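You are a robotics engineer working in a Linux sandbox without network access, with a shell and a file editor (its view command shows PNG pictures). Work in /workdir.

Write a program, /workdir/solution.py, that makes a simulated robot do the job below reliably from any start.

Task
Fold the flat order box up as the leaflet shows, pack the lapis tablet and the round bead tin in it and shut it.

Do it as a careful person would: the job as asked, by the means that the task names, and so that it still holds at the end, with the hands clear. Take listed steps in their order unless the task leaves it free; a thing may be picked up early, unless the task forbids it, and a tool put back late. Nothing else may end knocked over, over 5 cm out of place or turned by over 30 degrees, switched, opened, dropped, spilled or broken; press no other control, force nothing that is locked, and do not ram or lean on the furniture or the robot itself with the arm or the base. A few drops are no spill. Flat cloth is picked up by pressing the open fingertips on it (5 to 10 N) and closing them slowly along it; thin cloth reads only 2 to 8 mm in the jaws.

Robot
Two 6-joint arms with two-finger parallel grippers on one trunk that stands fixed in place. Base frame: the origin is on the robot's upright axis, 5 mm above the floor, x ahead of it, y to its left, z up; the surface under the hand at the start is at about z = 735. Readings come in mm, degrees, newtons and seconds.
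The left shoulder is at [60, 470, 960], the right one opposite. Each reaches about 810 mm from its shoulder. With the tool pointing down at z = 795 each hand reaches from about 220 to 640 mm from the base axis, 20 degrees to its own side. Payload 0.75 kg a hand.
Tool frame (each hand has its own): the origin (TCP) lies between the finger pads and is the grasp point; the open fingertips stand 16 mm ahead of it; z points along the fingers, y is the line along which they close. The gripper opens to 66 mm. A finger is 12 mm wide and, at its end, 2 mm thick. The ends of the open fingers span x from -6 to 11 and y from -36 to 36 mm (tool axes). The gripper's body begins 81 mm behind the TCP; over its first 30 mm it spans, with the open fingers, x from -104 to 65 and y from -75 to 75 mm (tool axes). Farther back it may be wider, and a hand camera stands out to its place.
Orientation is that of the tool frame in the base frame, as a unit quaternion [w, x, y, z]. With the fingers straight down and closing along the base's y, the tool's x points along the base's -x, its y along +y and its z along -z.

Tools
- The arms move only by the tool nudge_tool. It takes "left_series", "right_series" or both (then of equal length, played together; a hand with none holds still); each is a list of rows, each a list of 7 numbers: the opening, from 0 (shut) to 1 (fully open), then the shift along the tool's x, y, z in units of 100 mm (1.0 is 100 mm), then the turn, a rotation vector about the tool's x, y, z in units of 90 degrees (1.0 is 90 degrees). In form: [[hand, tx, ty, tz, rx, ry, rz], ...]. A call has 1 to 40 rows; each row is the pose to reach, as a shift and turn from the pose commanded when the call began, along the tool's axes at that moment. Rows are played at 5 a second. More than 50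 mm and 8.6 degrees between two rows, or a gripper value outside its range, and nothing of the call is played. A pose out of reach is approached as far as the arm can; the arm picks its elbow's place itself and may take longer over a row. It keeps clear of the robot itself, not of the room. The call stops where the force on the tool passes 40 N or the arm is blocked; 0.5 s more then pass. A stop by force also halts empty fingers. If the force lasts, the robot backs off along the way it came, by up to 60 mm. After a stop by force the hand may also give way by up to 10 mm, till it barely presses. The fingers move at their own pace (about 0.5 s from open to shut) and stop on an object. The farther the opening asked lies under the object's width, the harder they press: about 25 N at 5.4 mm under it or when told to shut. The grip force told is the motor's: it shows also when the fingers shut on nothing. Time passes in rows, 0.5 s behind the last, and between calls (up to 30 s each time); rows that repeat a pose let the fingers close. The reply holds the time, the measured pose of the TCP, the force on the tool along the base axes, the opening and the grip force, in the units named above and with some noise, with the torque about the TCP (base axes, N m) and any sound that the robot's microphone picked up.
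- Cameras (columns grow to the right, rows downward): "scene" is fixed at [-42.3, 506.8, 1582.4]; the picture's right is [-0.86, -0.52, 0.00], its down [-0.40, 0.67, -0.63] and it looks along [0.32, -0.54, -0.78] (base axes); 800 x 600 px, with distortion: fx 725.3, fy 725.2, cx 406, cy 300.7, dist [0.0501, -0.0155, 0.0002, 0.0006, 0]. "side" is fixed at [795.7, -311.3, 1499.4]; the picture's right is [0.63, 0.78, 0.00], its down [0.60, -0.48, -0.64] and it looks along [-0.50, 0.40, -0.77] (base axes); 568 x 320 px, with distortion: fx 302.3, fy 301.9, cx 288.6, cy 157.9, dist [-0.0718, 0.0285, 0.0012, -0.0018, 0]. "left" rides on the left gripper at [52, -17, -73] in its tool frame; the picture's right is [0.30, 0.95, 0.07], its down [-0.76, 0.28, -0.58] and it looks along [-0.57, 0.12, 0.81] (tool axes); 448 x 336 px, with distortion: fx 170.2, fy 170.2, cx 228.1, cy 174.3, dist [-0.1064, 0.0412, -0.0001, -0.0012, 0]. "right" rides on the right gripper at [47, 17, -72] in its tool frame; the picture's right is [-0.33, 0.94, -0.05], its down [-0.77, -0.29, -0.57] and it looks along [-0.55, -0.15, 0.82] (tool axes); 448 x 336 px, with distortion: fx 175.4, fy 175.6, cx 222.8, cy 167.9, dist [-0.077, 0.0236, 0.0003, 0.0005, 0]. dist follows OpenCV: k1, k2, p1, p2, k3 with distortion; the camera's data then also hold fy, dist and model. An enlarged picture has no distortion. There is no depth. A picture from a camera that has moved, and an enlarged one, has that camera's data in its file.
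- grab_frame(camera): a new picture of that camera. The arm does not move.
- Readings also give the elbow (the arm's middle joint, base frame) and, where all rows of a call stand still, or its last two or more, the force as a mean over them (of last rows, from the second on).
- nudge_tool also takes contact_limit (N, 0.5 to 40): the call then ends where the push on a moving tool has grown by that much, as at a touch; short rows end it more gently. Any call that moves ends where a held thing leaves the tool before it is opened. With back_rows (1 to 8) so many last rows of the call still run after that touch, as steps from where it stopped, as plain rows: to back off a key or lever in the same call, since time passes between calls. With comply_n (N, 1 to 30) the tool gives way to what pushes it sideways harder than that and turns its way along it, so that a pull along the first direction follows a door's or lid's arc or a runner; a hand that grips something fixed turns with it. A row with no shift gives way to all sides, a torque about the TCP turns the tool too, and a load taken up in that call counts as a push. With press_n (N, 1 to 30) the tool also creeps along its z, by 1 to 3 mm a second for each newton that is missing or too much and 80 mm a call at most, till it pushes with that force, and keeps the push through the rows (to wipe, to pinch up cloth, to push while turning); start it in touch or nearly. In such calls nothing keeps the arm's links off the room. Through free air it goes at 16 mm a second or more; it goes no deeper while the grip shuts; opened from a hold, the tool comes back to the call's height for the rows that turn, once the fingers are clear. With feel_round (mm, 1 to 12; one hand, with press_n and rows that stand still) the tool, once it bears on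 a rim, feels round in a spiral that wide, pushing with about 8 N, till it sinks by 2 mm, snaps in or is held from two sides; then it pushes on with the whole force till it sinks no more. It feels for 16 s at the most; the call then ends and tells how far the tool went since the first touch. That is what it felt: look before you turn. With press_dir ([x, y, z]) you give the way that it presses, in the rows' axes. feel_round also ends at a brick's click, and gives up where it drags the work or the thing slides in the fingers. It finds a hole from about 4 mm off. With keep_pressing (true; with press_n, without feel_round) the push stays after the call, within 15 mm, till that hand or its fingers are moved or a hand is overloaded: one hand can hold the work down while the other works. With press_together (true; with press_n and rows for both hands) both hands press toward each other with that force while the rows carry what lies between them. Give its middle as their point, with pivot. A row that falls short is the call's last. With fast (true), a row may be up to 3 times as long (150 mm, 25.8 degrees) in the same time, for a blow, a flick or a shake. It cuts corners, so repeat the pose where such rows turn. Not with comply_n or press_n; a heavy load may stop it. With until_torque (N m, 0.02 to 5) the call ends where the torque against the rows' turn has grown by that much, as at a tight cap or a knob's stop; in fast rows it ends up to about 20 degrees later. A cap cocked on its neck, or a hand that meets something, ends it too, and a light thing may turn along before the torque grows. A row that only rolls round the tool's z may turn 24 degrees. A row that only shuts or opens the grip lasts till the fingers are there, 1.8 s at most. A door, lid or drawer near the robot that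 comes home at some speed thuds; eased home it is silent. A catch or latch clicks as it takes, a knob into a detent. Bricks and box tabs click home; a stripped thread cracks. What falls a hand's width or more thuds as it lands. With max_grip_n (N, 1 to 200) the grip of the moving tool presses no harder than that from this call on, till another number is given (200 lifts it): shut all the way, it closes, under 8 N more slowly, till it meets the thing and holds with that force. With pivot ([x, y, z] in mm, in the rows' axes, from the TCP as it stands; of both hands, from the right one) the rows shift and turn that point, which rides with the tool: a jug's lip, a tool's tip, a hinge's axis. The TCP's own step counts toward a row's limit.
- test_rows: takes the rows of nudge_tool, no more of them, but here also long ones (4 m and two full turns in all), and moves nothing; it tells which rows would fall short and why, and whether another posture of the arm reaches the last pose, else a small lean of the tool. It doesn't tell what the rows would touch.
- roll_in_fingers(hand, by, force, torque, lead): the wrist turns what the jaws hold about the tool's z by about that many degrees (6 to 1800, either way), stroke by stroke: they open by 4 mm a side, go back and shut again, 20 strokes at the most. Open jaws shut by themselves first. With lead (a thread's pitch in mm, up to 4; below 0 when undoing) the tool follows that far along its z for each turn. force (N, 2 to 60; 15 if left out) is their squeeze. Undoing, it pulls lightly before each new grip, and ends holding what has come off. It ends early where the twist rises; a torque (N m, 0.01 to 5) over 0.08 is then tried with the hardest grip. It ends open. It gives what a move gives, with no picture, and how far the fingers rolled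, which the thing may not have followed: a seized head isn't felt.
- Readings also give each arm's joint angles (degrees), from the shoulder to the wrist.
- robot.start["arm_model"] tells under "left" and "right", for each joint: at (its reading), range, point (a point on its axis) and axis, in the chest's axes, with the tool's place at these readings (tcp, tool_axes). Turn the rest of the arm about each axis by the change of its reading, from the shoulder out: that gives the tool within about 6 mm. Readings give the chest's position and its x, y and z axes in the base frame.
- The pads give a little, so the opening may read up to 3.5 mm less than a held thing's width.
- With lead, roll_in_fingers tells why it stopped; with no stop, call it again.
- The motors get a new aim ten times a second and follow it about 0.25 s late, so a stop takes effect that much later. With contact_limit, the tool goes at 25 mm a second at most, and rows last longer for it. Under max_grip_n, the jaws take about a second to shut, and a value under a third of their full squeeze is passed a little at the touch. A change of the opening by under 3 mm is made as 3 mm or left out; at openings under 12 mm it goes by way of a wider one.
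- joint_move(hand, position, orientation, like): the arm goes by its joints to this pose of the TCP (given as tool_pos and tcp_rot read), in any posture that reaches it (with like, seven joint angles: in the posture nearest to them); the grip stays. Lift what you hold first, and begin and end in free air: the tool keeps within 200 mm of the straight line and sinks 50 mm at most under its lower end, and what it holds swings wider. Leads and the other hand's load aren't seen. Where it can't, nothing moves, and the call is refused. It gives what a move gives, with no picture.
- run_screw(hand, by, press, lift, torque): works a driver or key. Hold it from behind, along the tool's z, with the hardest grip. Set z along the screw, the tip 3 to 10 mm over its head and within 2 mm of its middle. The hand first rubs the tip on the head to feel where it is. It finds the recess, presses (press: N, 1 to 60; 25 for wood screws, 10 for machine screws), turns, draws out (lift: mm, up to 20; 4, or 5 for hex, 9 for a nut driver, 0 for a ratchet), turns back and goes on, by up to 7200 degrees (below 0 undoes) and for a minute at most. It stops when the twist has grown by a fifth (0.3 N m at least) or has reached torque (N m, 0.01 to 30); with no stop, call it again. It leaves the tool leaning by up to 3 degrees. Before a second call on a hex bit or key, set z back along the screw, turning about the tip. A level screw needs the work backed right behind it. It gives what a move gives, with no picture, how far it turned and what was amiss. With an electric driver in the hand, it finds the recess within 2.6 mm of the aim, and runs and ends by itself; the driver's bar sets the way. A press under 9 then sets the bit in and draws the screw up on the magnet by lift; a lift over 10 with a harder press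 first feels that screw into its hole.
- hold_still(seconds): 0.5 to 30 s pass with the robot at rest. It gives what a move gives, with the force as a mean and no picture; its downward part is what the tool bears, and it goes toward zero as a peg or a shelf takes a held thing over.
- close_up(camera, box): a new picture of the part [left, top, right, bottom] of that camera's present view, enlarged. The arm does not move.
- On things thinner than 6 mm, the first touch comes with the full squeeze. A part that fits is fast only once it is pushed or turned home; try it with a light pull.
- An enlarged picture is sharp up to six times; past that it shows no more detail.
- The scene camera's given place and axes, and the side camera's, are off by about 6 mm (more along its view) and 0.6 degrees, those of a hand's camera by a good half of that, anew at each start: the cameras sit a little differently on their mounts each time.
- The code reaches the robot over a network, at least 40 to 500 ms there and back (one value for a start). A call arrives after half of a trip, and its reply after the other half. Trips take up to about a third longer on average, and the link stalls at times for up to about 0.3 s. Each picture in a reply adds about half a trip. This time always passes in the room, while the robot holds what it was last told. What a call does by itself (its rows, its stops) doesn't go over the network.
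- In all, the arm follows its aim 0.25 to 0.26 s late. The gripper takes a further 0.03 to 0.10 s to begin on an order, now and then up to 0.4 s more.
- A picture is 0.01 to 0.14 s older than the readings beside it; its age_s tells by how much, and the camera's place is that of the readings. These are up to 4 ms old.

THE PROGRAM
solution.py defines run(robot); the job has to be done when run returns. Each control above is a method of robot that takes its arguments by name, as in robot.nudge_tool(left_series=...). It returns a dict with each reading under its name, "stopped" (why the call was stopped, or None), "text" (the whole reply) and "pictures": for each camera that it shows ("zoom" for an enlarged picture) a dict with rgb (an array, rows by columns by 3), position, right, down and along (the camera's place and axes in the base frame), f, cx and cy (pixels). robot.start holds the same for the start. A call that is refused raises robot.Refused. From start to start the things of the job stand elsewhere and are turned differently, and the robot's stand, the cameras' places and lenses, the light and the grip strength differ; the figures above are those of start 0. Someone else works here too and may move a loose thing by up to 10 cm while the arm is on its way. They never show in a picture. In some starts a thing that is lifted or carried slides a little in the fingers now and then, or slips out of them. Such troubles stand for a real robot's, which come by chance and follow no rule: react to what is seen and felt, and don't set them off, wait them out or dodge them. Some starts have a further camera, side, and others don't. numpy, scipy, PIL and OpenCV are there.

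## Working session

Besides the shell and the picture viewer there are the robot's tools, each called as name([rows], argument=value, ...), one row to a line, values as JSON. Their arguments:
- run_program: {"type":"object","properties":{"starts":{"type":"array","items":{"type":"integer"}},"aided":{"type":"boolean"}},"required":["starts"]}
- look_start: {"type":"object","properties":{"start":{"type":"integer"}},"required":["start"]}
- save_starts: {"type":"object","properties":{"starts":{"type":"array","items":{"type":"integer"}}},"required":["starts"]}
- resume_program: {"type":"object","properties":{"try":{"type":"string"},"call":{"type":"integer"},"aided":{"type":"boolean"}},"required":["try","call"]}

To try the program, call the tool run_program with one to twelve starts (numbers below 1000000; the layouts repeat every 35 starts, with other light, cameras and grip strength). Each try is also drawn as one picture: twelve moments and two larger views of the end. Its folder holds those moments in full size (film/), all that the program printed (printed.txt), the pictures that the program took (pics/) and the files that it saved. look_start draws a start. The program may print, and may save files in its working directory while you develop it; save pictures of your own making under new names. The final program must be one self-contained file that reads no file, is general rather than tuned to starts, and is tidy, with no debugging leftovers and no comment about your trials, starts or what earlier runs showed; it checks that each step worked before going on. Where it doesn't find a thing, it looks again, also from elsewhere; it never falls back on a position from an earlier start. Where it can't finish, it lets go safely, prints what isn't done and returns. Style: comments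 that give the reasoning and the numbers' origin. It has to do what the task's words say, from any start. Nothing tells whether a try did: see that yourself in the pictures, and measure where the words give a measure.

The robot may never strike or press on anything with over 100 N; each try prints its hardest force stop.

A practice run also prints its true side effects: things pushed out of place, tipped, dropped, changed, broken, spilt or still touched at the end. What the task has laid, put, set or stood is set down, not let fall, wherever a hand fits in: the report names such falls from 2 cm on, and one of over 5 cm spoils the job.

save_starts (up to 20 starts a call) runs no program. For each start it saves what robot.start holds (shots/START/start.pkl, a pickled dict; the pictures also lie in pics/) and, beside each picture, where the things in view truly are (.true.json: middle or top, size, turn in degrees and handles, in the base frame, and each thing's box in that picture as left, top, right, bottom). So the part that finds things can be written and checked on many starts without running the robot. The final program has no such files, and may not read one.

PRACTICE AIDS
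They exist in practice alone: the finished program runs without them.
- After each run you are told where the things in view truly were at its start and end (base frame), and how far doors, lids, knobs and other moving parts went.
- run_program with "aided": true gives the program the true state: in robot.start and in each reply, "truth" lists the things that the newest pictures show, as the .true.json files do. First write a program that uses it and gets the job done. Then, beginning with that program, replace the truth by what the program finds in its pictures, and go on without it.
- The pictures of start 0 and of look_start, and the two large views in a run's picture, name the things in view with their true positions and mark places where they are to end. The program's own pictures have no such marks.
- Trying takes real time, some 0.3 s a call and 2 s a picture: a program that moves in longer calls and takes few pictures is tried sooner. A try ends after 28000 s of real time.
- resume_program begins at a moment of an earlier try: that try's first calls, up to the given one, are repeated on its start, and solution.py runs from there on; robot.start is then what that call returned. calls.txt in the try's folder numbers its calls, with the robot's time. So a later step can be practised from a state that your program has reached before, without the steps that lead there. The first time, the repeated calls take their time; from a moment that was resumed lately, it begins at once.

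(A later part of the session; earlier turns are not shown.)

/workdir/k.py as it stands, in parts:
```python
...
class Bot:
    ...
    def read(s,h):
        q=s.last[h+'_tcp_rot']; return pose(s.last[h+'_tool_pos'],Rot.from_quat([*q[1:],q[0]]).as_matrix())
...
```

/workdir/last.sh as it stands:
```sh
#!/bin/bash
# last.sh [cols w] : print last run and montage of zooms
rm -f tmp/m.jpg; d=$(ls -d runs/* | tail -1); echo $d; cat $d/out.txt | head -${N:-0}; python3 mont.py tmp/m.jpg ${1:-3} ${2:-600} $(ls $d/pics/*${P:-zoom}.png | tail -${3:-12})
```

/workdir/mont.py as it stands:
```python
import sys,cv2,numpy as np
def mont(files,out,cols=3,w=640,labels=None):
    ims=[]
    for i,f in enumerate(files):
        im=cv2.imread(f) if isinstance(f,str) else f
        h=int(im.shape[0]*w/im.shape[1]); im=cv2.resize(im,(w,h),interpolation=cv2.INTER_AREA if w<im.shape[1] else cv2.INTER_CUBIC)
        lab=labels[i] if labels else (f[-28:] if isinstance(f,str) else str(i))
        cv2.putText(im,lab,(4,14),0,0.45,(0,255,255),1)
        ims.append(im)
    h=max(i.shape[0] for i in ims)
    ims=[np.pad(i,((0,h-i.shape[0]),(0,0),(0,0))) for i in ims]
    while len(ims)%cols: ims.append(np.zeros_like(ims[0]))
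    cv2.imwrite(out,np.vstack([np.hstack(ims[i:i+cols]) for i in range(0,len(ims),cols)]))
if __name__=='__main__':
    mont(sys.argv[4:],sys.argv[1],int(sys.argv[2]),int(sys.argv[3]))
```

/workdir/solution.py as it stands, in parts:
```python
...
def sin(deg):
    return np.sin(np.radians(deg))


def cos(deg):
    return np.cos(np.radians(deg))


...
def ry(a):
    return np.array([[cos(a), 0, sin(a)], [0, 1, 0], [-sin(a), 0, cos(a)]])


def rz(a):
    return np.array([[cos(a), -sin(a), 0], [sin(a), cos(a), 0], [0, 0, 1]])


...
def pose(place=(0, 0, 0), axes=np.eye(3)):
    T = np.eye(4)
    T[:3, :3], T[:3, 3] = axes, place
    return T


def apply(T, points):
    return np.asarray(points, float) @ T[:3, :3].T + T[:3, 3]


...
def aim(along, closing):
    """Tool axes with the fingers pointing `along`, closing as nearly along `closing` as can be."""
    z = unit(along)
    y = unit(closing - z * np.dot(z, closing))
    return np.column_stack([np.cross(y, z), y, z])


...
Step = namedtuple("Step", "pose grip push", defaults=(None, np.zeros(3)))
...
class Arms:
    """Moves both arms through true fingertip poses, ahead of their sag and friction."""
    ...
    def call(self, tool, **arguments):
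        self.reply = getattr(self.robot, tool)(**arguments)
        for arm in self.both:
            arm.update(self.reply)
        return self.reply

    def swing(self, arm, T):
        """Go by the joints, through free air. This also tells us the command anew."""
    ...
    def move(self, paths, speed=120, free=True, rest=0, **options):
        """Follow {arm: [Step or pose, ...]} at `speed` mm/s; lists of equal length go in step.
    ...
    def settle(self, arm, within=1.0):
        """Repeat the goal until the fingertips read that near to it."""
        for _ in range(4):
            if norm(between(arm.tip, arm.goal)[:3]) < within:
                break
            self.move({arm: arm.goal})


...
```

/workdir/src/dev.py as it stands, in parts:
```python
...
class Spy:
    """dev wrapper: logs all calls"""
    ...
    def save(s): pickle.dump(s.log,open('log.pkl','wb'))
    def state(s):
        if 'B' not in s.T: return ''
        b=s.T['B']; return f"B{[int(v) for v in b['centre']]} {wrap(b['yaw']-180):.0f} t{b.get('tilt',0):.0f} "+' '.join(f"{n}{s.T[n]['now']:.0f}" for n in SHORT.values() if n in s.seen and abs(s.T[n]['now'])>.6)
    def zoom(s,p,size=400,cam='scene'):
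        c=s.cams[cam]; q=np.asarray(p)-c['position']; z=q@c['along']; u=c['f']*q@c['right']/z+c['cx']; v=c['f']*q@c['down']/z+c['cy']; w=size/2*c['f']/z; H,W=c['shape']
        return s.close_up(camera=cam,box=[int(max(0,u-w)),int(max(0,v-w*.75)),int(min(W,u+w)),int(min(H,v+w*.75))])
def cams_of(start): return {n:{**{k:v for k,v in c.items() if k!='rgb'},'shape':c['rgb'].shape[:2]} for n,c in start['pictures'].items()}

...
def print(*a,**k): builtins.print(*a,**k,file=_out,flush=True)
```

```bash
cd /workdir && cat > e5.py <<'EOF'
def run(robot):
    r=Spy(robot); r.cams=cams_of(robot.start); A=Arms(r); L,R=A.both
    R.offset=np.array([-0.29,-0.04,0.39,0.58,-0.81,.45]); L.offset=np.array([-0.79,2.49,-0.84,3.57,2.71,-1.5]); L.flex=np.array([0,-.09,-.43,-1.5,-1.25,0])
    B=pose([391,-75,734.3],rz(-7.2)); part='Rs'
    def show(t,pic=False):
        if pic: r.zoom(B[:3,3]+[-30,-50,30],450)
        print(r.n,t,r.state(),r.T[part]['now'],'L',L.force,'R',apply(inv(B)@R.tip,[0,-R.width/2,0]),R.width,R.force)
    try:
        aL=aim([.1,-.7,-.75],X); aR=aim(-Z,-X)
        def fin(x,z,w,a=0,f=0): return Step(B@pose([x,-105,z],ry(a)@aR)@pose([0,w/2,0]),w,-f*Z)
        A.swing(L,B@pose([0,50,150],aL)); A.swing(R,fin(-80,150,52).pose)
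        A.move({L:Step(B@pose([0,20,12],aL),50),R:fin(-79,10,54)}); A.settle(R); A.settle(L); r.close_up(camera='right',box=[100,60,350,250])
        A.move({L:[B@pose([0,20,5],aL),Step(B@pose([0,20,5],aL),None,-25*Z)],R:[fin(-79,3,54),fin(-79,1,54,0,8)]},speed=30,free=False); show('down',1)
        for x in(-81,-83,-85,-87,-89):
            A.move({R:fin(x,1,54,0,8)},speed=5,free=False); show('x%d'%x)
        r.close_up(camera='right',box=[100,60,350,250])
        A.move({R:fin(-84.5,0,43,0,6)._replace(grip=36)},speed=10,free=False,rest=3); show('pinch',1)
        for a in(5,10,20,30,45):
            A.move({R:fin(-81.5-3*cos(a),3*sin(a),43,a)._replace(grip=36)},speed=60,free=False); show('a%d'%a)
        show('',1)
        A.move({R:fin(-84,4,60,45)},speed=60,free=False); A.move({R:fin(-50,50,60,45)}); show('let go',1)
        aR2=aim([.15,.1,-.95],-X)
        def arc(a,rad): return Step(B@pose([-81.5-rad*cos(a)-3*sin(a),-30,1.5+rad*sin(a)],aR2),0)
        A.move({R:[Step(B@pose([-140,-30,70],aR2),0),B@pose([-140,-30,5],aR2)]}); show('out')
        for top in(60,90,110,130,160):
            A.move({R:[arc(a,40) for a in range(10,top+1,10)]},speed=60,free=False); show('push%d'%top,top>100)
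            A.move({R:[arc(a,40) for a in range(top,29,-20)]+[B@pose([-140,-30,5],aR2)]},speed=80,free=False); show('let go')
        A.call('hold_still',seconds=10); show('later',1)
    finally: r.save()
EOF
cat src/[12]0*.py src/dev.py e5.py > solution.py && python3 fake.py 7 && tail -2 out.txt
```

```text
  # 44 hold_still None 
45 later B[391, -75, 736] -7 t0  -0.0 L [-0.4  0.1 -1. ] R [-138.8  -28.9    5.4] 0.0 [-0.1  0.3  0.3]
```

run_program(starts=[7], aided=true)

```text
start 7: the program crashed; ended at 33 s after 30 calls; force stops 0; side effects: order box is still touched; picture: runs/014_start7/film.png
truly, at the start (base frame, mm): flat order box middle [391.0, -75.0, 736.0], turned 173.0 degrees; lapis tablet middle [486.0, 283.0, 742.0], turned 86.0 degrees; flat order box inside top [390.0, -76.0, 737.0], turned 173.0 degrees; round bead tin middle [370.0, 200.0, 743.0], turned 9.0 degrees; flat order box inner wall middle [410.0, 79.0, 736.0], turned to 0.0 degrees (shut 90.0, open 0.0); flat order box wall top middle [407.0, 52.0, 736.0], turned to -0.0 degrees (shut 90.0, open 0.0); flat order box front wall middle [403.0, 25.0, 736.0], turned to -0.0 degrees (shut 90.0, open 0.0); flat order box right front ear middle [299.0, 40.0, 736.0], turned to -0.0 degrees (shut 90.0, open 0.0); flat order box right back ear middle [273.0, -161.0, 736.0], turned to 0.0 degrees (shut 90.0, open 0.0); flat order box back wall middle [378.0, -175.0, 736.0], turned to -0.0 degrees (shut 90.0, open 0.0); flat order box right side middle [286.0, -61.0, 736.0], turned to -0.0 degrees (shut 90.0, open 0.0); flat order box left front ear middle [508.0, 14.0, 736.0], turned to -0.0 degrees (shut 90.0, open 0.0); flat order box right lid wing middle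 [271.0, -260.0, 736.0], turned to 0.0 degrees (shut 90.0, open 0.0); flat order box lid middle [366.0, -269.0, 736.0], turned to 0.0 degrees (shut 90.0, open 0.0); flat order box left back ear middle [483.0, -187.0, 736.0], turned to 0.0 degrees (shut 90.0, open 0.0); flat order box left side middle [495.0, -88.0, 736.0], turned to -0.0 degrees (shut 90.0, open 0.0)
truly, at the end (base frame, mm): flat order box middle [388.0, -77.0, 736.0], turned 170.0 degrees; lapis tablet middle [486.0, 283.0, 742.0], turned 86.0 degrees; flat order box inside top [388.0, -78.0, 737.0], turned 170.0 degrees; round bead tin middle [370.0, 200.0, 743.0], turned 9.0 degrees; flat order box right side middle [285.0, -59.0, 743.0], turned to 16.9 degrees (shut 90.0, open 0.0); flat order box front wall middle [405.0, 22.0, 736.0], turned to 0.1 degrees (shut 90.0, open 0.0); flat order box right back ear middle [268.0, -157.0, 743.0], turned to 0.6 degrees (shut 90.0, open 0.0); flat order box wall top middle [410.0, 49.0, 736.0], turned to -0.0 degrees (shut 90.0, open 0.0); flat order box left side middle [492.0, -95.0, 736.0], turned to 0.0 degrees (shut 90.0, open 0.0); flat order box inner wall middle [415.0, 76.0, 736.0], turned to -0.0 degrees (shut 90.0, open 0.0); flat order box right front ear middle [303.0, 42.0, 743.0], turned to 0.0 degrees (shut 90.0, open 0.0); flat order box left front ear middle [510.0, 6.0, 736.0], turned to 0.1 degrees (shut 90.0, open 0.0); flat order box back wall middle [371.0, -176.0, 736.0], turned to 0.0 degrees (shut 90.0, open 0.0); flat order box right lid wing middle [260.0, -257.0, 736.0], turned to 0.0 degrees (shut 90.0, open 0.0); flat order box left back ear middle [475.0, -194.0, 736.0], turned to 0.0 degrees (shut 90.0, open 0.0);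 flat order box lid middle [354.0, -270.0, 736.0], turned to 0.0 degrees (shut 90.0, open 0.0)
truly, parts that move: flat order box inner wall turns from 90 (shut) to 0 (open) degrees: 0 at the start, 0 to 0 on the way, -0 at the end; flat order box wall top turns from 90 (shut) to 0 (open) degrees: -0 at the start, -0 to -0 on the way, -0 at the end; flat order box front wall turns from 90 (shut) to 0 (open) degrees: -0 at the start, -0 to 0.1 on the way, 0.1 at the end; flat order box right front ear turns from 90 (shut) to 0 (open) degrees: -0 at the start, -0 to -0 on the way, 0 at the end; flat order box right back ear turns from 90 (shut) to 0 (open) degrees: 0 at the start, -0.4 to 5.2 on the way, 0.6 at the end; flat order box back wall turns from 90 (shut) to 0 (open) degrees: -0 at the start, -0.1 to -0 on the way, 0 at the end; flat order box right side turns from 90 (shut) to 0 (open) degrees: -0 at the start, -0 to 43.7 on the way, 16.9 at the end; flat order box left front ear turns from 90 (shut) to 0 (open) degrees: -0 at the start, -0 to 0.1 on the way, 0.1 at the end
Traceback (most recent call last):
  File "solution.py", line 368, in run
    A.move({R:[Step(B@pose([-140,-30,70],aR2),0),B@pose([-140,-30,5],aR2)]}); show('out')
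    ~~~~~~^^^^^^^^^^^^^^^^^^^^^^^^^^^^^^^^^^^^^^^^^^^^^^^^^^^^^^^^^^^^^^^^^^
  File "solution.py", line 269, in move
    done = self.play(rows, options)
  File "solution.py", line 297, in play
    raise Trouble("a row fell short")
<run_path>.Trouble: a row fell short
```

```bash
cd /workdir && N=60 bash last.sh 4 450
```

```text
runs/014_start7
12 down B[391, -75, 736] -7 t0  0.0 L [ 0.7  1.4 16.6] R [ -78.7 -103.5    2. ] 53.6 [-3.  -3.5 13.9]
13 x-81 B[391, -75, 736] -7 t0  0.0 L [ 0.3  2.7 18.5] R [ -78.5 -103.6    2. ] 54.0 [2.2 2.2 2. ]
14 x-83 B[391, -75, 736] -7 t0  0.0 L [ 0.4  2.3 17. ] R [ -78.7 -103.6    1.9] 54.4 [4.8 3.8 0.4]
15 x-85 B[391, -75, 736] -7 t0  0.0 L [-0.6  1.8 17.1] R [ -80.6 -104.2    2. ] 54.4 [6.  3.8 0.1]
16 x-87 B[391, -75, 736] -7 t0  0.0 L [ 0.2  2.3 17.6] R [ -83.7 -104.1    2.2] 54.4 [4.6 5.  0.1]
17 x-89 B[391, -75, 736] -7 t0  0.0 L [-0.6  1.7 17.3] R [ -85.3 -105.2    1.2] 54.4 [ 6.7  4.1 -2.1]
20 pinch B[389, -76, 736] -9 t0  0.3 L [ 1.4  0.1 15.9] R [ -90.6 -105.1   -0.8] 41.2 [-9.4 -6.4 12. ]
21 a5 B[389, -76, 736] -9 t0 Rs5 5.2 L [-0.2  0.5 17.7] R [ -90.5 -105.3   -0.6] 41.2 [-8.6 -7.6  6. ]
22 a10 B[389, -76, 736] -9 t0 Rs10 10.2 L [ 0.7  1.8 17.8] R [ -90.5 -105.2   -0.3] 41.2 [-8.  -7.4  5.3]
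23 a20 B[389, -76, 736] -9 t0 Rs20 19.9 L [-0.5  1.3 17.1] R [ -90.3 -105.6    0.6] 41.2 [-5.4 -6.2  0.4]
24 a30 B[389, -76, 736] -9 t0 Rs29 Rb2 29.2 L [-0.2  1.6 17.1] R [ -89.8 -105.7    2.5] 41.2 [-3.3 -5.8 -0.9]
25 a45 B[388, -77, 736] -10 t0 Rs44 Rb5 43.7 L [-0.9  2.  18.5] R [ -90.5 -105.8    4.6] 41.2 [-1.8 -2.4 -3.7]
26  B[388, -77, 736] -10 t0 Rs44 Rb5 43.7 L [-0.9  2.  18.5] R [ -90.5 -105.8    4.6] 41.2 [-1.8 -2.4 -3.7]
29 let go B[388, -77, 736] -10 t0 Rs17 16.9 L [-0.3  1.3 18.5] R [ -59.6 -102.6   56.5] 60.2 [-0.7  1.  -3.8]
  # 30 nudge_tool None right hand out of reach, approached as far as the arm can: row 12 (row 12: the arm would meet the robot's body; short by 23.0 mm and 0.0 degrees)
```

View /workdir/tmp/m.jpg

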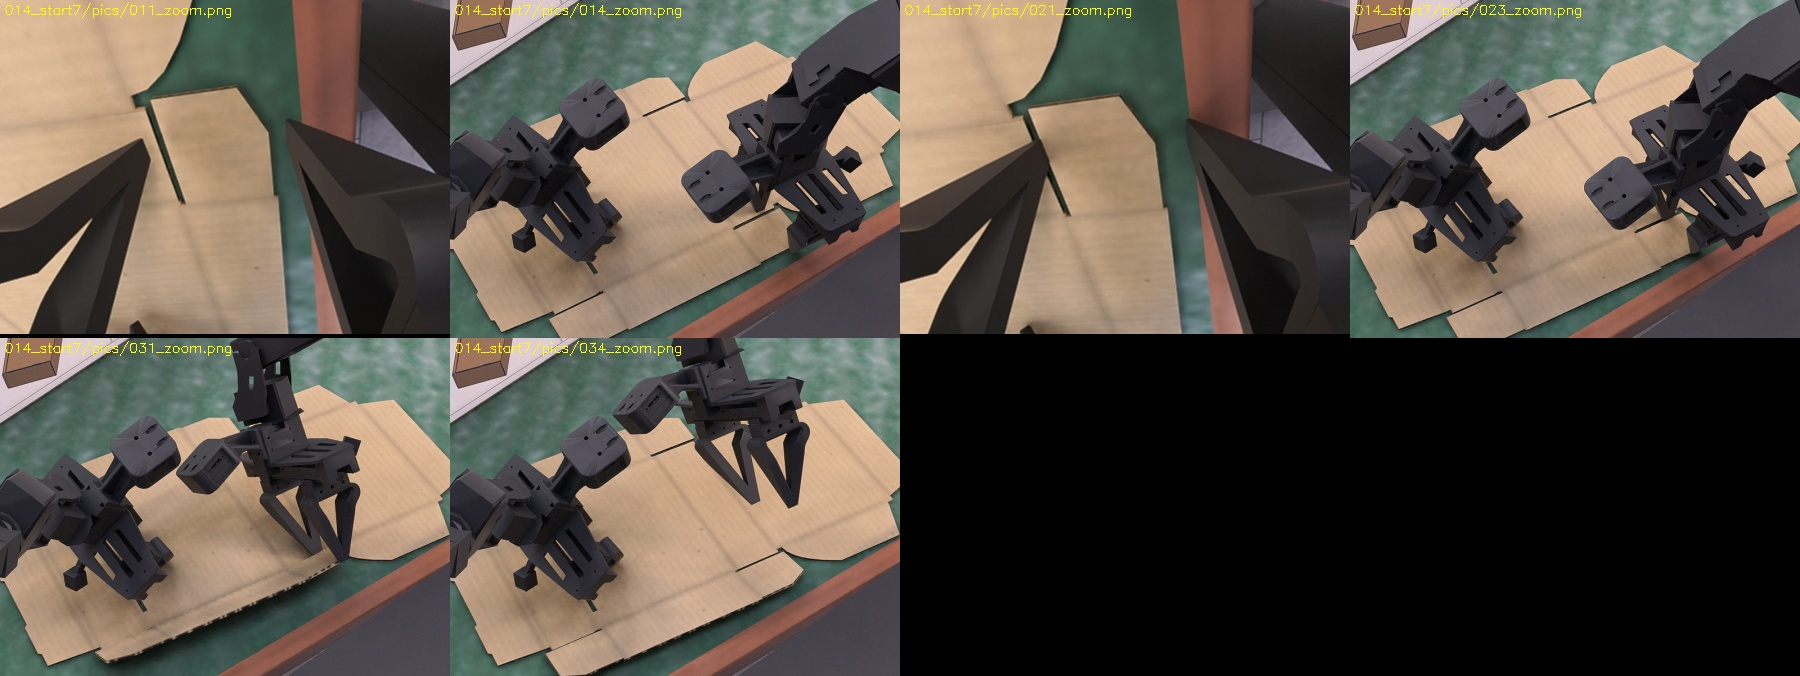

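```bash
cd /workdir
cat > e6.py <<'EOF'
def run(robot):
    r=Spy(robot); A=Arms(r); L,R=A.both
    r.cams=cams_of(r.grab_frame(camera='scene'))
    R.offset=np.array([-0.29,-0.04,0.39,0.58,-0.81,.45]); L.offset=np.array([-0.79,2.49,-0.84,3.57,2.71,-1.5]); L.flex=np.array([0,-.09,-.43,-1.5,-1.25,0])
    B=pose([388,-77,734.3],rz(-10)); part='Rs'
    def show(t,pic=False):
        if pic: r.zoom(B[:3,3]+[-30,-50,30],450)
        print(r.n,t,r.state(),r.T[part]['now'],'L',L.force,'R',apply(inv(B)@R.tip,[0,R.width/2,0]),R.width,R.force)
    try:
        aR2=aim([.15,.1,-.95],-X); F=pose([0,-33,0])
        def arc(a,rad): return Step(B@pose([-81.5-rad*cos(a)-2*sin(a),-45,1.5+rad*sin(a)],aR2)@F,66)
        A.swing(R,B@pose([-100,-45,90],aR2)@F)
        A.move({R:[Step(B@pose([-135,-45,70],aR2)@F,66),B@pose([-135,-45,6],aR2)@F]}); show('out')
        for top in(60,90,110,130,160):
            A.move({R:[arc(a,42) for a in range(10,top+1,10)]},speed=60,free=False); show('push%d'%top,top>100)
            A.move({R:[arc(a,45) for a in range(top,29,-20)]+[B@pose([-135,-45,10],aR2)@F]},speed=80,free=False); show('let go')
        A.call('hold_still',seconds=10); show('later',1)
    finally: r.save()
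EOF
cat src/[12]0*.py src/dev.py e6.py > solution.py; tail -4 runs/014_start7/calls.txt | cut -c1-200
```

```text
27 28.9 s nudge_tool
28 30.1 s nudge_tool
29 30.2 s close_up
30 33.4 s nudge_tool
```

resume_program(try="014_start7", call=29, aided=true)

```text
start 7: the program ran to its end; ended at 69 s after 18 calls; force stops 0; side effects: order box is still touched; picture: runs/015_start7/film.png
truly, at the start (base frame, mm): flat order box middle [391.0, -75.0, 736.0], turned 173.0 degrees; lapis tablet middle [486.0, 283.0, 742.0], turned 86.0 degrees; flat order box inside top [390.0, -76.0, 737.0], turned 173.0 degrees; round bead tin middle [370.0, 200.0, 743.0], turned 9.0 degrees; flat order box inner wall middle [410.0, 79.0, 736.0], turned to 0.0 degrees (shut 90.0, open 0.0); flat order box wall top middle [407.0, 52.0, 736.0], turned to -0.0 degrees (shut 90.0, open 0.0); flat order box front wall middle [403.0, 25.0, 736.0], turned to -0.0 degrees (shut 90.0, open 0.0); flat order box right front ear middle [299.0, 40.0, 736.0], turned to -0.0 degrees (shut 90.0, open 0.0); flat order box right back ear middle [273.0, -161.0, 736.0], turned to 0.0 degrees (shut 90.0, open 0.0); flat order box back wall middle [378.0, -175.0, 736.0], turned to -0.0 degrees (shut 90.0, open 0.0); flat order box right side middle [286.0, -61.0, 736.0], turned to -0.0 degrees (shut 90.0, open 0.0); flat order box left front ear middle [508.0, 14.0, 736.0], turned to -0.0 degrees (shut 90.0, open 0.0); flat order box right lid wing middle [271.0, -260.0, 736.0], turned to 0.0 degrees (shut 90.0, open 0.0); flat order box lid middle [366.0, -269.0, 736.0], turned to 0.0 degrees (shut 90.0, open 0.0); flat order box left back ear middle [483.0, -187.0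, 736.0], turned to 0.0 degrees (shut 90.0, open 0.0); flat order box left side middle [495.0, -88.0, 736.0], turned to -0.0 degrees (shut 90.0, open 0.0)
truly, at the end (base frame, mm): flat order box middle [396.0, -72.0, 736.0], turned 175.0 degrees; lapis tablet middle [486.0, 283.0, 742.0], turned 86.0 degrees; flat order box inside top [396.0, -74.0, 737.0], turned 175.0 degrees; round bead tin middle [370.0, 200.0, 743.0], turned 9.0 degrees; flat order box right side middle [305.0, -64.0, 758.0], turned to 66.3 degrees (shut 90.0, open 0.0); flat order box right back ear middle [297.0, -164.0, 758.0], turned to 0.6 degrees (shut 90.0, open 0.0); flat order box front wall middle [405.0, 29.0, 736.0], turned to 0.0 degrees (shut 90.0, open 0.0); flat order box wall top middle [407.0, 56.0, 736.0], turned to -0.0 degrees (shut 90.0, open 0.0); flat order box left side middle [502.0, -81.0, 736.0], turned to 0.0 degrees (shut 90.0, open 0.0); flat order box right front ear middle [314.0, 38.0, 757.0], turned to -1.1 degrees (shut 90.0, open 0.0); flat order box inner wall middle [410.0, 83.0, 736.0], turned to -0.0 degrees (shut 90.0, open 0.0); flat order box left front ear middle [510.0, 21.0, 736.0], turned to 0.1 degrees (shut 90.0, open 0.0); flat order box back wall middle [388.0, -172.0, 736.0], turned to 0.0 degrees (shut 90.0, open 0.0); flat order box right lid wing middle [284.0, -262.0, 736.0], turned to 0.0 degrees (shut 90.0, open 0.0); flat order box left back ear middle [493.0, -181.0, 736.0], turned to 0.1 degrees (shut 90.0, open 0.0); flat order box lid middle [380.0, -267.0, 736.0], turned to -0.0 degrees (shut 90.0, open 0.0)
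truly, parts that move: flat order box inner wall turns from 90 (shut) to 0 (open) degrees: 0 at the start, 0 to 0 on the way, -0 at the end; flat order box wall top turns from 90 (shut) to 0 (open) degrees: -0 at the start, -0 to -0 on the way, -0 at the end; flat order box front wall turns from 90 (shut) to 0 (open) degrees: -0 at the start, -0 to 0.1 on the way, 0 at the end; flat order box right front ear turns from 90 (shut) to 0 (open) degrees: -0 at the start, -4.3 to -0 on the way, -1.1 at the end; flat order box right back ear turns from 90 (shut) to 0 (open) degrees: 0 at the start, -0.4 to 5.2 on the way, 0.6 at the end; flat order box back wall turns from 90 (shut) to 0 (open) degrees: -0 at the start, -0.1 to -0 on the way, 0 at the end; flat order box right side turns from 90 (shut) to 0 (open) degrees: -0 at the start, -0 to 124.1 on the way, 66.3 at the end; flat order box left front ear turns from 90 (shut) to 0 (open) degrees: -0 at the start, -0 to 0.1 on the way, 0.1 at the end
```

```bash
cd /workdir && N=60 bash last.sh 4 450
```

```text
runs/015_start7
  # 0 start None 2.21 times; it has an f, cx and cy of its own
3 out B[388, -76, 736] -10 t0 Rs17 16.9 L [-0.6  1.8 17.2] R [-136.   -47.1    6.3] 66.0 [0.3 1.5 2.3]
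4 push60 B[389, -76, 736] -10 t0 Rs53 53.3 L [ 0.4  2.5 16.1] R [-109.5  -46.6   33.7] 66.0 [-5.2 -2.1 -5.4]
5 let go B[389, -76, 736] -10 t0 Rs24 24.0 L [-0.4  0.9 17.5] R [-134.6  -45.4    8.7] 66.0 [ 0.6 -0.6  1.6]
6 push90 B[389, -76, 736] -10 t0 Rs81 80.6 L [-0.9  1.4 16.2] R [-88.6 -44.8  42.3] 66.0 [-7.4 -5.8  3. ]
7 let go B[389, -76, 736] -10 t0 Rs39 38.9 L [ 0.   1.6 17.1] R [-134.9  -45.5   10.8] 66.0 [0.5 0.9 3. ]
9 push110 B[389, -76, 736] -10 t0 Rs102 102.1 L [ 1.4  0.  15.8] R [-74.1 -43.4  40.9] 66.0 [-7.  -4.4  4.2]
10 let go B[389, -76, 736] -10 t0 Rs51 50.7 L [-0.4  0.6 17.5] R [-134.3  -45.2    9.7] 66.0 [1.6 1.1 2.5]
12 push130 B[389, -76, 736] -10 t0 Rs118 Rf-4 117.6 L [ 3.   0.7 14.8] R [-63.7 -43.   36.5] 66.0 [-12.3  -7.2  10.7]
13 let go B[389, -76, 736] -10 t0 Rs60 Rf-1 59.8 L [ 0.1  0.5 18.7] R [-135.1  -44.1    9.8] 66.0 [1.3 2.4 1.3]
15 push160 B[396, -72, 736] -5 t0 Rs124 Rf-4 124.1 L [ 4.5  0.6 14. ] R [-56.4 -36.6  24.3] 66.0 [-18.2  -7.3  18.5]
16 let go B[396, -72, 736] -5 t0 Rs66 Rf-1 66.3 L [ 1.3  2.5 17.9] R [-134.9  -44.6   10. ] 66.0 [0.6 1.3 1.1]
18 later B[396, -72, 736] -5 t0 Rs66 Rf-1 66.3 L [ 1.7  2.2 18.3] R [-135.1  -44.7    9.8] 66.0 [0.5 1.3 1.7]
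```

```bash
cd /workdir && python3 - <<'EOF'
s=open('e6.py').read()
a=s.index("        for top in(60"); b=s.index("        A.call('hold_still',seconds=10)")
s=s[:a]+'''        for top,t in((90,0),(90,0),(90,0),(90,10),(90,0),(130,0),(130,0),(130,20)):
            A.move({R:[arc(a,42) for a in range(10,top+1,20)]},speed=100,free=False); show('push%d'%top)
            if t: A.call('hold_still',seconds=t); show('held%d'%t,top>100)
            A.move({R:[arc(a,45) for a in range(top,29,-20)]+[B@pose([-135,-45,10],aR2)@F]},speed=120,free=False); show('let go')
'''+"    finally: r.save()\n"
open('e6.py','w').write(s)
EOF
cat src/[12]0*.py src/dev.py e6.py > solution.py
```

```text
(no output)
```

resume_program(try="014_start7", call=29, aided=true)

```text
start 7: the program ran to its end; ended at 94 s after 22 calls; force stops 0; side effects: order box is still touched; picture: runs/016_start7/film.png
truly, at the start (base frame, mm): flat order box middle [391.0, -75.0, 736.0], turned 173.0 degrees; lapis tablet middle [486.0, 283.0, 742.0], turned 86.0 degrees; flat order box inside top [390.0, -76.0, 737.0], turned 173.0 degrees; round bead tin middle [370.0, 200.0, 743.0], turned 9.0 degrees; flat order box inner wall middle [410.0, 79.0, 736.0], turned to 0.0 degrees (shut 90.0, open 0.0); flat order box wall top middle [407.0, 52.0, 736.0], turned to -0.0 degrees (shut 90.0, open 0.0); flat order box front wall middle [403.0, 25.0, 736.0], turned to -0.0 degrees (shut 90.0, open 0.0); flat order box right front ear middle [299.0, 40.0, 736.0], turned to -0.0 degrees (shut 90.0, open 0.0); flat order box right back ear middle [273.0, -161.0, 736.0], turned to 0.0 degrees (shut 90.0, open 0.0); flat order box back wall middle [378.0, -175.0, 736.0], turned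 to -0.0 degrees (shut 90.0, open 0.0); flat order box right side middle [286.0, -61.0, 736.0], turned to -0.0 degrees (shut 90.0, open 0.0); flat order box left front ear middle [508.0, 14.0, 736.0], turned to -0.0 degrees (shut 90.0, open 0.0); flat order box right lid wing middle [271.0, -260.0, 736.0], turned to 0.0 degrees (shut 90.0, open 0.0); flat order box lid middle [366.0, -269.0, 736.0], turned to 0.0 degrees (shut 90.0, open 0.0); flat order box left back ear middle [483.0, -187.0, 736.0], turned to 0.0 degrees (shut 90.0, open 0.0); flat order box left side middle [495.0, -88.0, 736.0], turned to -0.0 degrees (shut 90.0, open 0.0)
truly, at the end (base frame, mm): flat order box middle [390.0, -76.0, 736.0], turned 171.0 degrees; lapis tablet middle [486.0, 283.0, 742.0], turned 86.0 degrees; flat order box inside top [390.0, -77.0, 737.0], turned 171.0 degrees; round bead tin middle [370.0, 200.0, 743.0], turned 9.0 degrees; flat order box right side middle [301.0, -61.0, 758.0], turned to 69.6 degrees (shut 90.0, open 0.0); flat order box right back ear middle [285.0, -160.0, 758.0], turned to 0.6 degrees (shut 90.0, open 0.0); flat order box front wall middle [406.0, 24.0, 736.0], turned to 0.1 degrees (shut 90.0, open 0.0); flat order box wall top middle [411.0, 51.0, 736.0], turned to -0.0 degrees (shut 90.0, open 0.0); flat order box left side middle [494.0, -93.0, 736.0], turned to 0.0 degrees (shut 90.0, open 0.0); flat order box right front ear middle [317.0, 40.0, 758.0], turned to -1.4 degrees (shut 90.0, open 0.0); flat order box inner wall middle [415.0, 77.0, 736.0], turned to -0.0 degrees (shut 90.0, open 0.0); flat order box back wall middle [374.0, -175.0, 736.0], turned to 0.0 degrees (shut 90.0, open 0.0); flat order box left front ear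 middle [511.0, 8.0, 736.0], turned to 0.1 degrees (shut 90.0, open 0.0); flat order box right lid wing middle [264.0, -257.0, 736.0], turned to 0.0 degrees (shut 90.0, open 0.0); flat order box left back ear middle [478.0, -192.0, 736.0], turned to 0.0 degrees (shut 90.0, open 0.0); flat order box lid middle [358.0, -269.0, 736.0], turned to -0.0 degrees (shut 90.0, open 0.0)
truly, parts that move: flat order box inner wall turns from 90 (shut) to 0 (open) degrees: 0 at the start, 0 to 0 on the way, -0 at the end; flat order box wall top turns from 90 (shut) to 0 (open) degrees: -0 at the start, -0 to -0 on the way, -0 at the end; flat order box front wall turns from 90 (shut) to 0 (open) degrees: -0 at the start, -0 to 0.1 on the way, 0.1 at the end; flat order box right front ear turns from 90 (shut) to 0 (open) degrees: -0 at the start, -3.9 to -0 on the way, -1.4 at the end; flat order box right back ear turns from 90 (shut) to 0 (open) degrees: 0 at the start, 0 to 0.6 on the way, 0.6 at the end; flat order box back wall turns from 90 (shut) to 0 (open) degrees: -0 at the start, -0 to -0 on the way, 0 at the end; flat order box right side turns from 90 (shut) to 0 (open) degrees: -0 at the start, -0 to 117.9 on the way, 69.6 at the end; flat order box left front ear turns from 90 (shut) to 0 (open) degrees: -0 at the start, -0 to 0.1 on the way, 0.1 at the end
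```

```bash
cd /workdir && N=60 bash last.sh 1 800
```

```text
runs/016_start7
  # 0 start None 2.21 times; it has an f, cx and cy of its own
3 out B[388, -76, 736] -10 t0 Rs17 16.9 L [-0.7  1.9 16.5] R [-135.7  -47.     6.1] 66.0 [0.5 1.6 2.2]
4 push90 B[389, -76, 736] -10 t0 Rs78 78.2 L [-0.5  0.8 16.3] R [-90.  -45.6  40. ] 66.0 [-7.  -3.2  2.1]
5 let go B[389, -76, 736] -10 t0 Rs38 37.8 L [ 0.4  1.5 16.3] R [-134.7  -45.4    9.3] 66.0 [0.8 1.2 3. ]
6 push90 B[389, -76, 736] -10 t0 Rs80 80.0 L [ 0.4  1.9 16.1] R [-88.7 -44.4  42.7] 66.0 [-7.1 -3.8  2.7]
7 let go B[389, -76, 736] -10 t0 Rs40 40.0 L [-0.4  0.8 18.2] R [-135.2  -44.3   10.5] 66.0 [0.5 1.7 1.2]
8 push90 B[389, -76, 736] -10 t0 Rs79 79.4 L [ 0.4  1.2 16.4] R [-89.4 -45.6  43.5] 66.0 [-6.8 -5.3  1.8]
9 let go B[389, -76, 736] -10 t0 Rs41 41.4 L [ 0.7  0.2 17.4] R [-134.5  -45.8    9.9] 66.0 [1.2 2.  2.2]
10 push90 B[389, -76, 736] -10 t0 Rs80 80.2 L [ 0.4 -0.7 16.2] R [-88.5 -44.9  42. ] 66.0 [-6.1 -1.5 -0.2]
11 held10 B[389, -76, 736] -10 t0 Rs82 81.6 L [ 0.6 -1.6 16.2] R [-87.  -45.3  42.2] 66.0 [-6.4 -4.2  0.6]
12 let go B[389, -76, 736] -10 t0 Rs47 46.8 L [ 1.4  0.1 16.6] R [-133.2  -45.    10.3] 66.0 [0.7 0.6 2.7]
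13 push90 B[389, -76, 736] -10 t0 Rs81 80.9 L [ 0.6 -1.1 16.5] R [-87.9 -44.2  42.1] 66.0 [-5.7 -3.4  1.1]
14 let go B[389, -76, 736] -10 t0 Rs47 46.8 L [ 0.2  0.  15.7] R [-134.   -45.3    9.4] 66.0 [-0.3  2.   2.5]
15 push130 B[389, -76, 736] -10 t0 Rs117 Rf-1 117.1 L [ 1.1 -1.7 14.5] R [-63.5 -42.8  36.2] 66.0 [-10.   -4.4   5.7]
16 let go B[389, -76, 736] -10 t0 Rs59 Rf-1 59.0 L [-0.6  1.4 18.1] R [-135.2  -45.3    8.7] 66.0 [0.3 1.4 3.9]
17 push130 B[389, -76, 736] -10 t0 Rs117 Rf-2 117.3 L [ 1.6  0.  15.9] R [-62.9 -43.7  36.7] 66.0 [-11.4  -7.3   8.5]
18 let go B[389, -76, 736] -10 t0 Rs62 Rf-1 61.8 L [-0.5  1.2 19.4] R [-134.3  -45.5   10.5] 66.0 [0.5 0.6 2.3]
19 push130 B[389, -76, 736] -10 t0 Rs118 Rf-4 117.7 L [ 2.   0.9 15.7] R [-62.6 -42.8  36.6] 66.0 [-13.6  -7.9   8.7]
21 held20 B[390, -76, 736] -9 t0 Rs118 Rf-4 117.9 L [ 2.7  0.3 16.4] R [-61.9 -42.   35.9] 66.0 [-9.6 -5.3  7.2]
22 let go B[390, -76, 736] -9 t0 Rs70 Rf-1 69.6 L [-0.2  1.8 18.7] R [-134.   -44.1   11.5] 66.0 [0.3 1.3 2.5]
```

View /workdir/tmp/m.jpg

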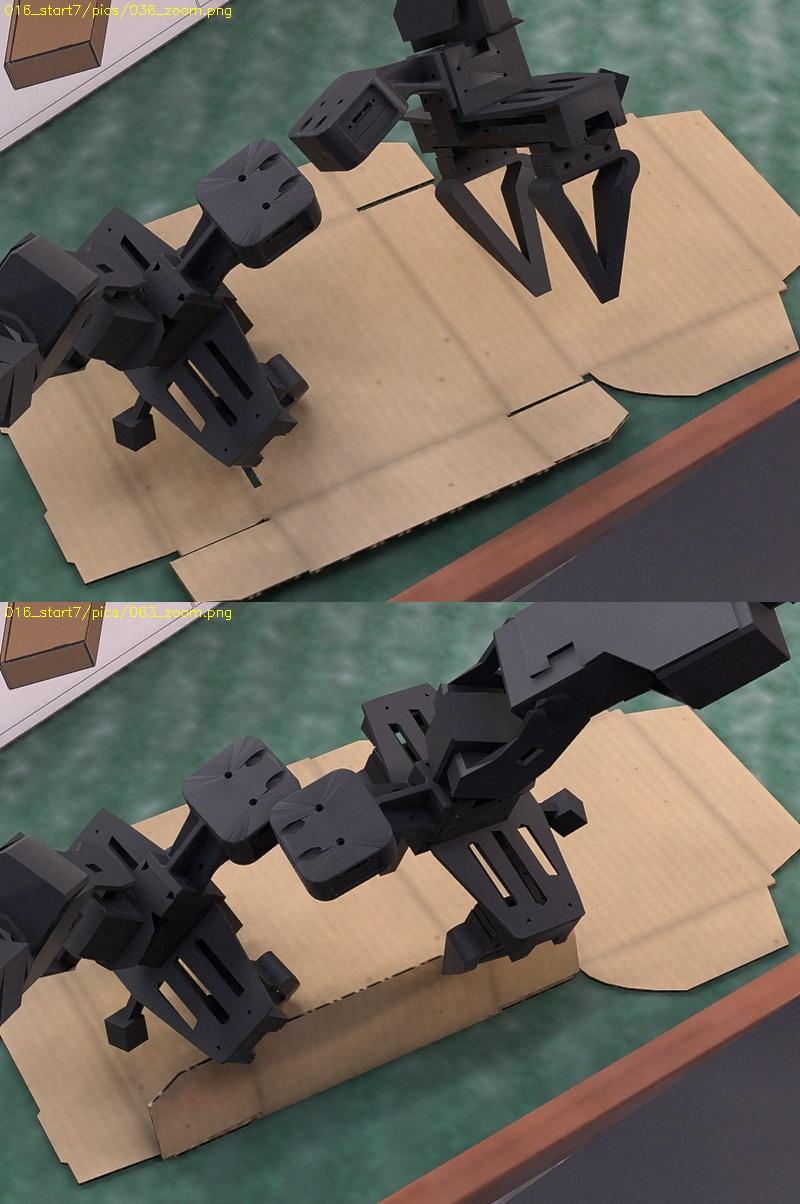

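```bash
cd /workdir
python3 - <<'EOF'
s=open('e6.py').read()
a=s.index("        aR2=")
s=s[:a].replace("part='Rs'","part='Rb'").replace("[388,-77,734.3],rz(-10)","[390,-76,734.3],rz(-9.4)")+'''        aR=aim([0,.15,-1],-X)
        def fin(x,y,z,w): return Step(B@pose([x-w/2,y,z],aR),w)
        A.swing(R,fin(-110,-113,100,0).pose); A.move({R:[fin(-110,-113,100,0),fin(-110,-113,30,0)]}); show('down',1)
        for e in(20,45,70,90,110,130,150):
            x=-88+40*sin(e); A.move({R:fin(x,-75-40*cos(e),30,min(60,x+108))},speed=60,free=False); show('e%d'%e,e in(90,130))
        A.move({R:fin(-84,-38,30,0)},speed=20,free=False,rest=4); show('pinch',1)
        A.move({R:[fin(-60,-38,30,50),fin(-60,-38,80,50)]},free=False); show('let go',1)
    finally: r.save()
'''
open('e7.py','w').write(s)
EOF
cat src/[12]0*.py src/dev.py e7.py > solution.py; tail -3 runs/016_start7/calls.txt
```

```text
49 91.6 s hold_still
50 91.7 s close_up
51 93.8 s nudge_tool
```

resume_program(try="016_start7", call=51, aided=true)

```text
start 7: the program ran to its end; ended at 109 s after 17 calls; force stops 0; side effects: order box is still touched; picture: runs/017_start7/film.png
truly, at the start (base frame, mm): flat order box middle [391.0, -75.0, 736.0], turned 173.0 degrees; lapis tablet middle [486.0, 283.0, 742.0], turned 86.0 degrees; flat order box inside top [390.0, -76.0, 737.0], turned 173.0 degrees; round bead tin middle [370.0, 200.0, 743.0], turned 9.0 degrees; flat order box inner wall middle [410.0, 79.0, 736.0], turned to 0.0 degrees (shut 90.0, open 0.0); flat order box wall top middle [407.0, 52.0, 736.0], turned to -0.0 degrees (shut 90.0, open 0.0); flat order box front wall middle [403.0, 25.0, 736.0], turned to -0.0 degrees (shut 90.0, open 0.0); flat order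 box right front ear middle [299.0, 40.0, 736.0], turned to -0.0 degrees (shut 90.0, open 0.0); flat order box right back ear middle [273.0, -161.0, 736.0], turned to 0.0 degrees (shut 90.0, open 0.0); flat order box back wall middle [378.0, -175.0, 736.0], turned to -0.0 degrees (shut 90.0, open 0.0); flat order box right side middle [286.0, -61.0, 736.0], turned to -0.0 degrees (shut 90.0, open 0.0); flat order box left front ear middle [508.0, 14.0, 736.0], turned to -0.0 degrees (shut 90.0, open 0.0); flat order box right lid wing middle [271.0, -260.0, 736.0], turned to 0.0 degrees (shut 90.0, open 0.0); flat order box lid middle [366.0, -269.0, 736.0], turned to 0.0 degrees (shut 90.0, open 0.0); flat order box left back ear middle [483.0, -187.0, 736.0], turned to 0.0 degrees (shut 90.0, open 0.0); flat order box left side middle [495.0, -88.0, 736.0], turned to -0.0 degrees (shut 90.0, open 0.0)
truly, at the end (base frame, mm): flat order box middle [390.0, -76.0, 736.0], turned 171.0 degrees; lapis tablet middle [486.0, 283.0, 742.0], turned 86.0 degrees; flat order box inside top [390.0, -77.0, 737.0], turned 171.0 degrees; round bead tin middle [370.0, 200.0, 743.0], turned 9.0 degrees; flat order box front wall middle [407.0, 24.0, 736.0], turned to 0.1 degrees (shut 90.0, open 0.0); flat order box right back ear middle [312.0, -135.0, 769.0], turned to 93.4 degrees (shut 90.0, open 0.0); flat order box right side middle [300.0, -61.0, 758.0], turned to 65.7 degrees (shut 90.0, open 0.0); flat order box wall top middle [411.0, 51.0, 736.0], turned to -0.0 degrees (shut 90.0, open 0.0); flat order box left side middle [494.0, -93.0, 736.0], turned to 0.0 degrees (shut 90.0, open 0.0); flat order box right front ear middle [316.0, 40.0, 757.0], turned to -1.4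 degrees (shut 90.0, open 0.0); flat order box inner wall middle [415.0, 77.0, 736.0], turned to -0.0 degrees (shut 90.0, open 0.0); flat order box left front ear middle [511.0, 8.0, 736.0], turned to 0.1 degrees (shut 90.0, open 0.0); flat order box back wall middle [373.0, -175.0, 736.0], turned to 0.0 degrees (shut 90.0, open 0.0); flat order box left back ear middle [478.0, -192.0, 736.0], turned to 0.0 degrees (shut 90.0, open 0.0); flat order box right lid wing middle [263.0, -257.0, 736.0], turned to 0.0 degrees (shut 90.0, open 0.0); flat order box lid middle [358.0, -269.0, 736.0], turned to -0.0 degrees (shut 90.0, open 0.0)
truly, parts that move: flat order box inner wall turns from 90 (shut) to 0 (open) degrees: 0 at the start, 0 to 0 on the way, -0 at the end; flat order box wall top turns from 90 (shut) to 0 (open) degrees: -0 at the start, -0 to -0 on the way, -0 at the end; flat order box front wall turns from 90 (shut) to 0 (open) degrees: -0 at the start, -0 to 0.1 on the way, 0.1 at the end; flat order box right front ear turns from 90 (shut) to 0 (open) degrees: -0 at the start, -3.9 to -0 on the way, -1.4 at the end; flat order box right back ear turns from 90 (shut) to 0 (open) degrees: 0 at the start, 0 to 172 on the way, 93.4 at the end; flat order box back wall turns from 90 (shut) to 0 (open) degrees: -0 at the start, -0 to -0 on the way, 0 at the end; flat order box right side turns from 90 (shut) to 0 (open) degrees: -0 at the start, -0 to 117.9 on the way, 65.7 at the end; flat order box left front ear turns from 90 (shut) to 0 (open) degrees: -0 at the start, -0 to 0.1 on the way, 0.1 at the end
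```

```bash
cd /workdir && N=60 bash last.sh 3 550
```

```text
runs/017_start7
4 down B[390, -76, 736] -9 t0 Rs70 Rf-1 0.6 L [-0.5  1.4 18.1] R [-109.8 -114.3   30.1] 0.0 [0.2 1.8 2.3]
5 e20 B[390, -76, 736] -9 t0 Rs92 Rf-1 Rb20 20.5 L [-1.   1.9 19.7] R [-107.9 -112.1   30.2] 33.4 [-4.6 -5.1  5.4]
6 e45 B[390, -76, 736] -9 t0 Rs92 Rf-1 Rb46 45.6 L [-1.3  2.7 20. ] R [-106.6 -104.4   29.4] 48.4 [-5.5 -5.1  3.1]
7 e70 B[390, -76, 736] -9 t0 Rs88 Rf-1 Rb72 71.5 L [-0.7  3.  19.1] R [-106.7  -90.3   30.4] 57.2 [-1.4 -5.7  2.9]
9 e90 B[390, -76, 736] -9 t0 Rs87 Rf-1 Rb92 92.3 L [-1.   2.2 19. ] R [-106.6  -75.8   30.4] 60.2 [-3.3 -5.5  1.5]
10 e110 B[390, -76, 736] -9 t0 Rs80 Rf-1 Rb110 110.3 L [-0.6  1.5 18.6] R [-107.3  -63.2   29.7] 57.2 [-3.5 -5.6  1.7]
12 e130 B[390, -76, 736] -9 t0 Rs72 Rf-1 Rb129 128.6 L [-0.5  2.4 18.9] R [-107.2  -49.9   29.7] 50.2 [-3.6 -5.8  1.9]
13 e150 B[390, -76, 736] -9 t0 Rs66 Rf-1 Rb145 145.0 L [-1.1  1.8 19.5] R [-107.4  -41.2   29.5] 40.2 [-2.4 -4.9  1.5]
15 pinch B[390, -76, 736] -9 t0 Rs87 Rf-1 Rb172 172.0 L [-0.8  2.1 18.9] R [-83.5 -40.1  30.1] 6.4 [-3.6 -8.5  3.9]
17 let go B[390, -76, 736] -9 t0 Rs66 Rf-1 Rb94 94.0 L [-1.1  1.9 18.4] R [-109.8  -35.4   79. ] 49.6 [-0.2 -0.7 -3.8]
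```

View /workdir/tmp/m.jpg

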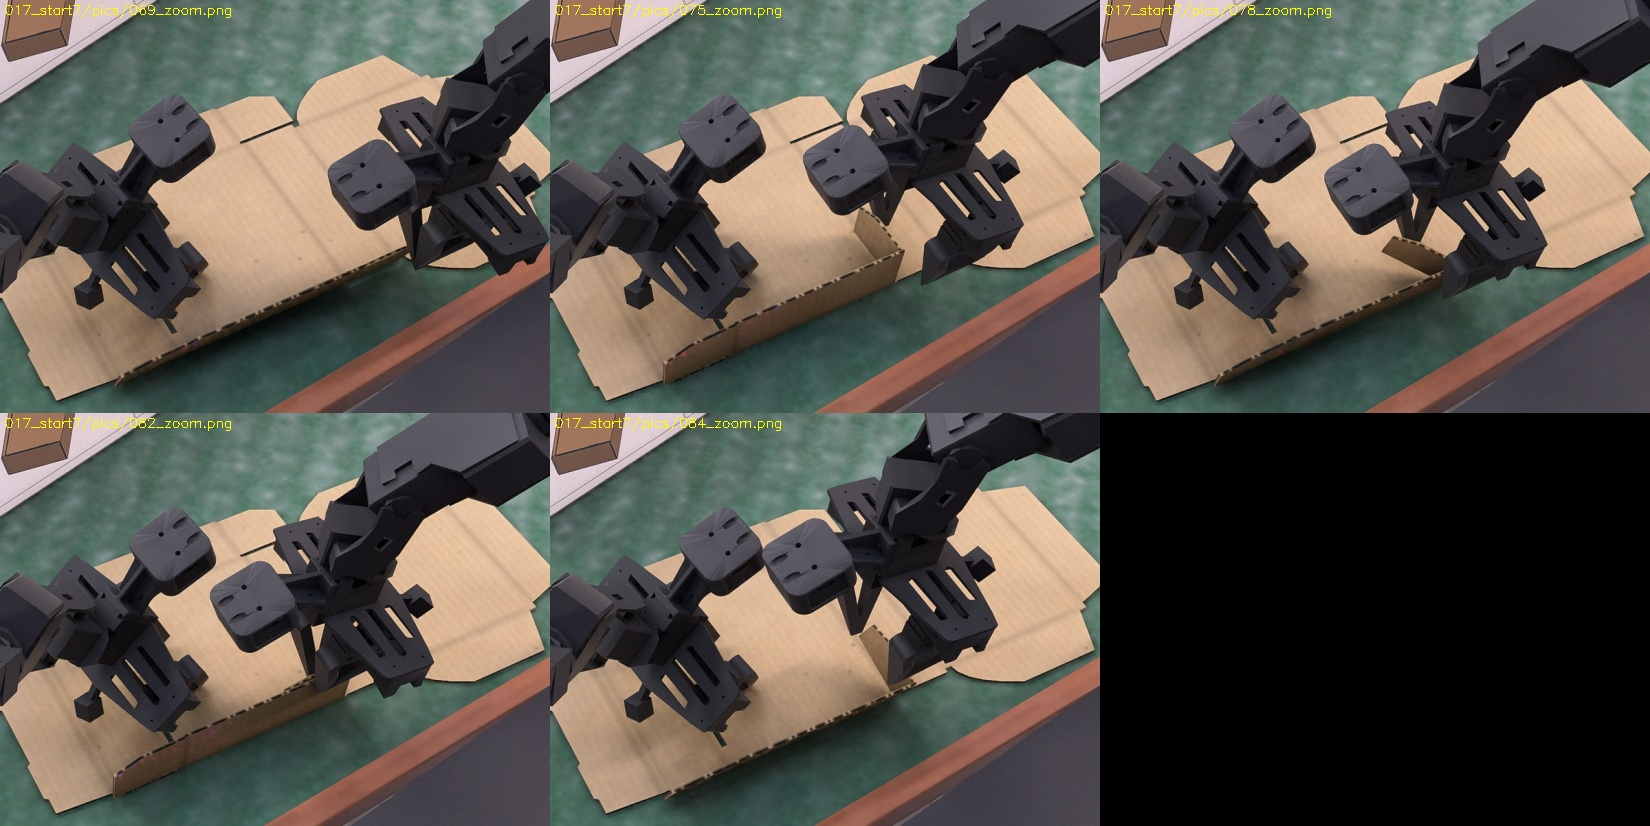

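```bash
cd /workdir
python3 - <<'EOF'
s=open('e6.py').read()
a=s.index("        aR2=")
s=s[:a]+'''        aL=aim([.1,-.7,-.75],X); aR2=aim([.15,.35,-.95],-X)
        def fin(x,z,w): return Step(B@pose([x,-45,z],aR2)@pose([0,-w/2,0]),w)
        def arc(a,rad): return fin(-81.5-rad*cos(a)-2*sin(a),1.5+rad*sin(a)-2*cos(a)*(a>90),np.clip(66-(a-60)*1.5,0,66))
        L.command=L.read=L.read; A.move({L:pose([0,0,25])@L.tip}); A.swing(L,B@pose([45,20,60],aL))
        A.move({L:Step(B@pose([45,20,12],aL),20)}); A.move({L:[B@pose([45,20,5],aL),Step(B@pose([45,20,5],aL),None,-25*Z)]},speed=30,free=False)
        A.swing(R,fin(-100,90,66).pose)
        A.move({R:[fin(-135,70,66),fin(-135,6,66)]}); show('out')
        for top in(130,150,170):
            A.move({R:[arc(a,38) for a in range(10,top+1,20)]},speed=100,free=False); show('push%d'%top,1)
            A.move({R:[arc(a,42) for a in range(top,29,-20)]+[fin(-135,10,66)]},speed=120,free=False); show('let go')
        show('',1)
    finally: r.save()
'''
open('e8.py','w').write(s)
EOF
cat src/[12]0*.py src/dev.py e8.py > solution.py
```

```text
(no output)
```

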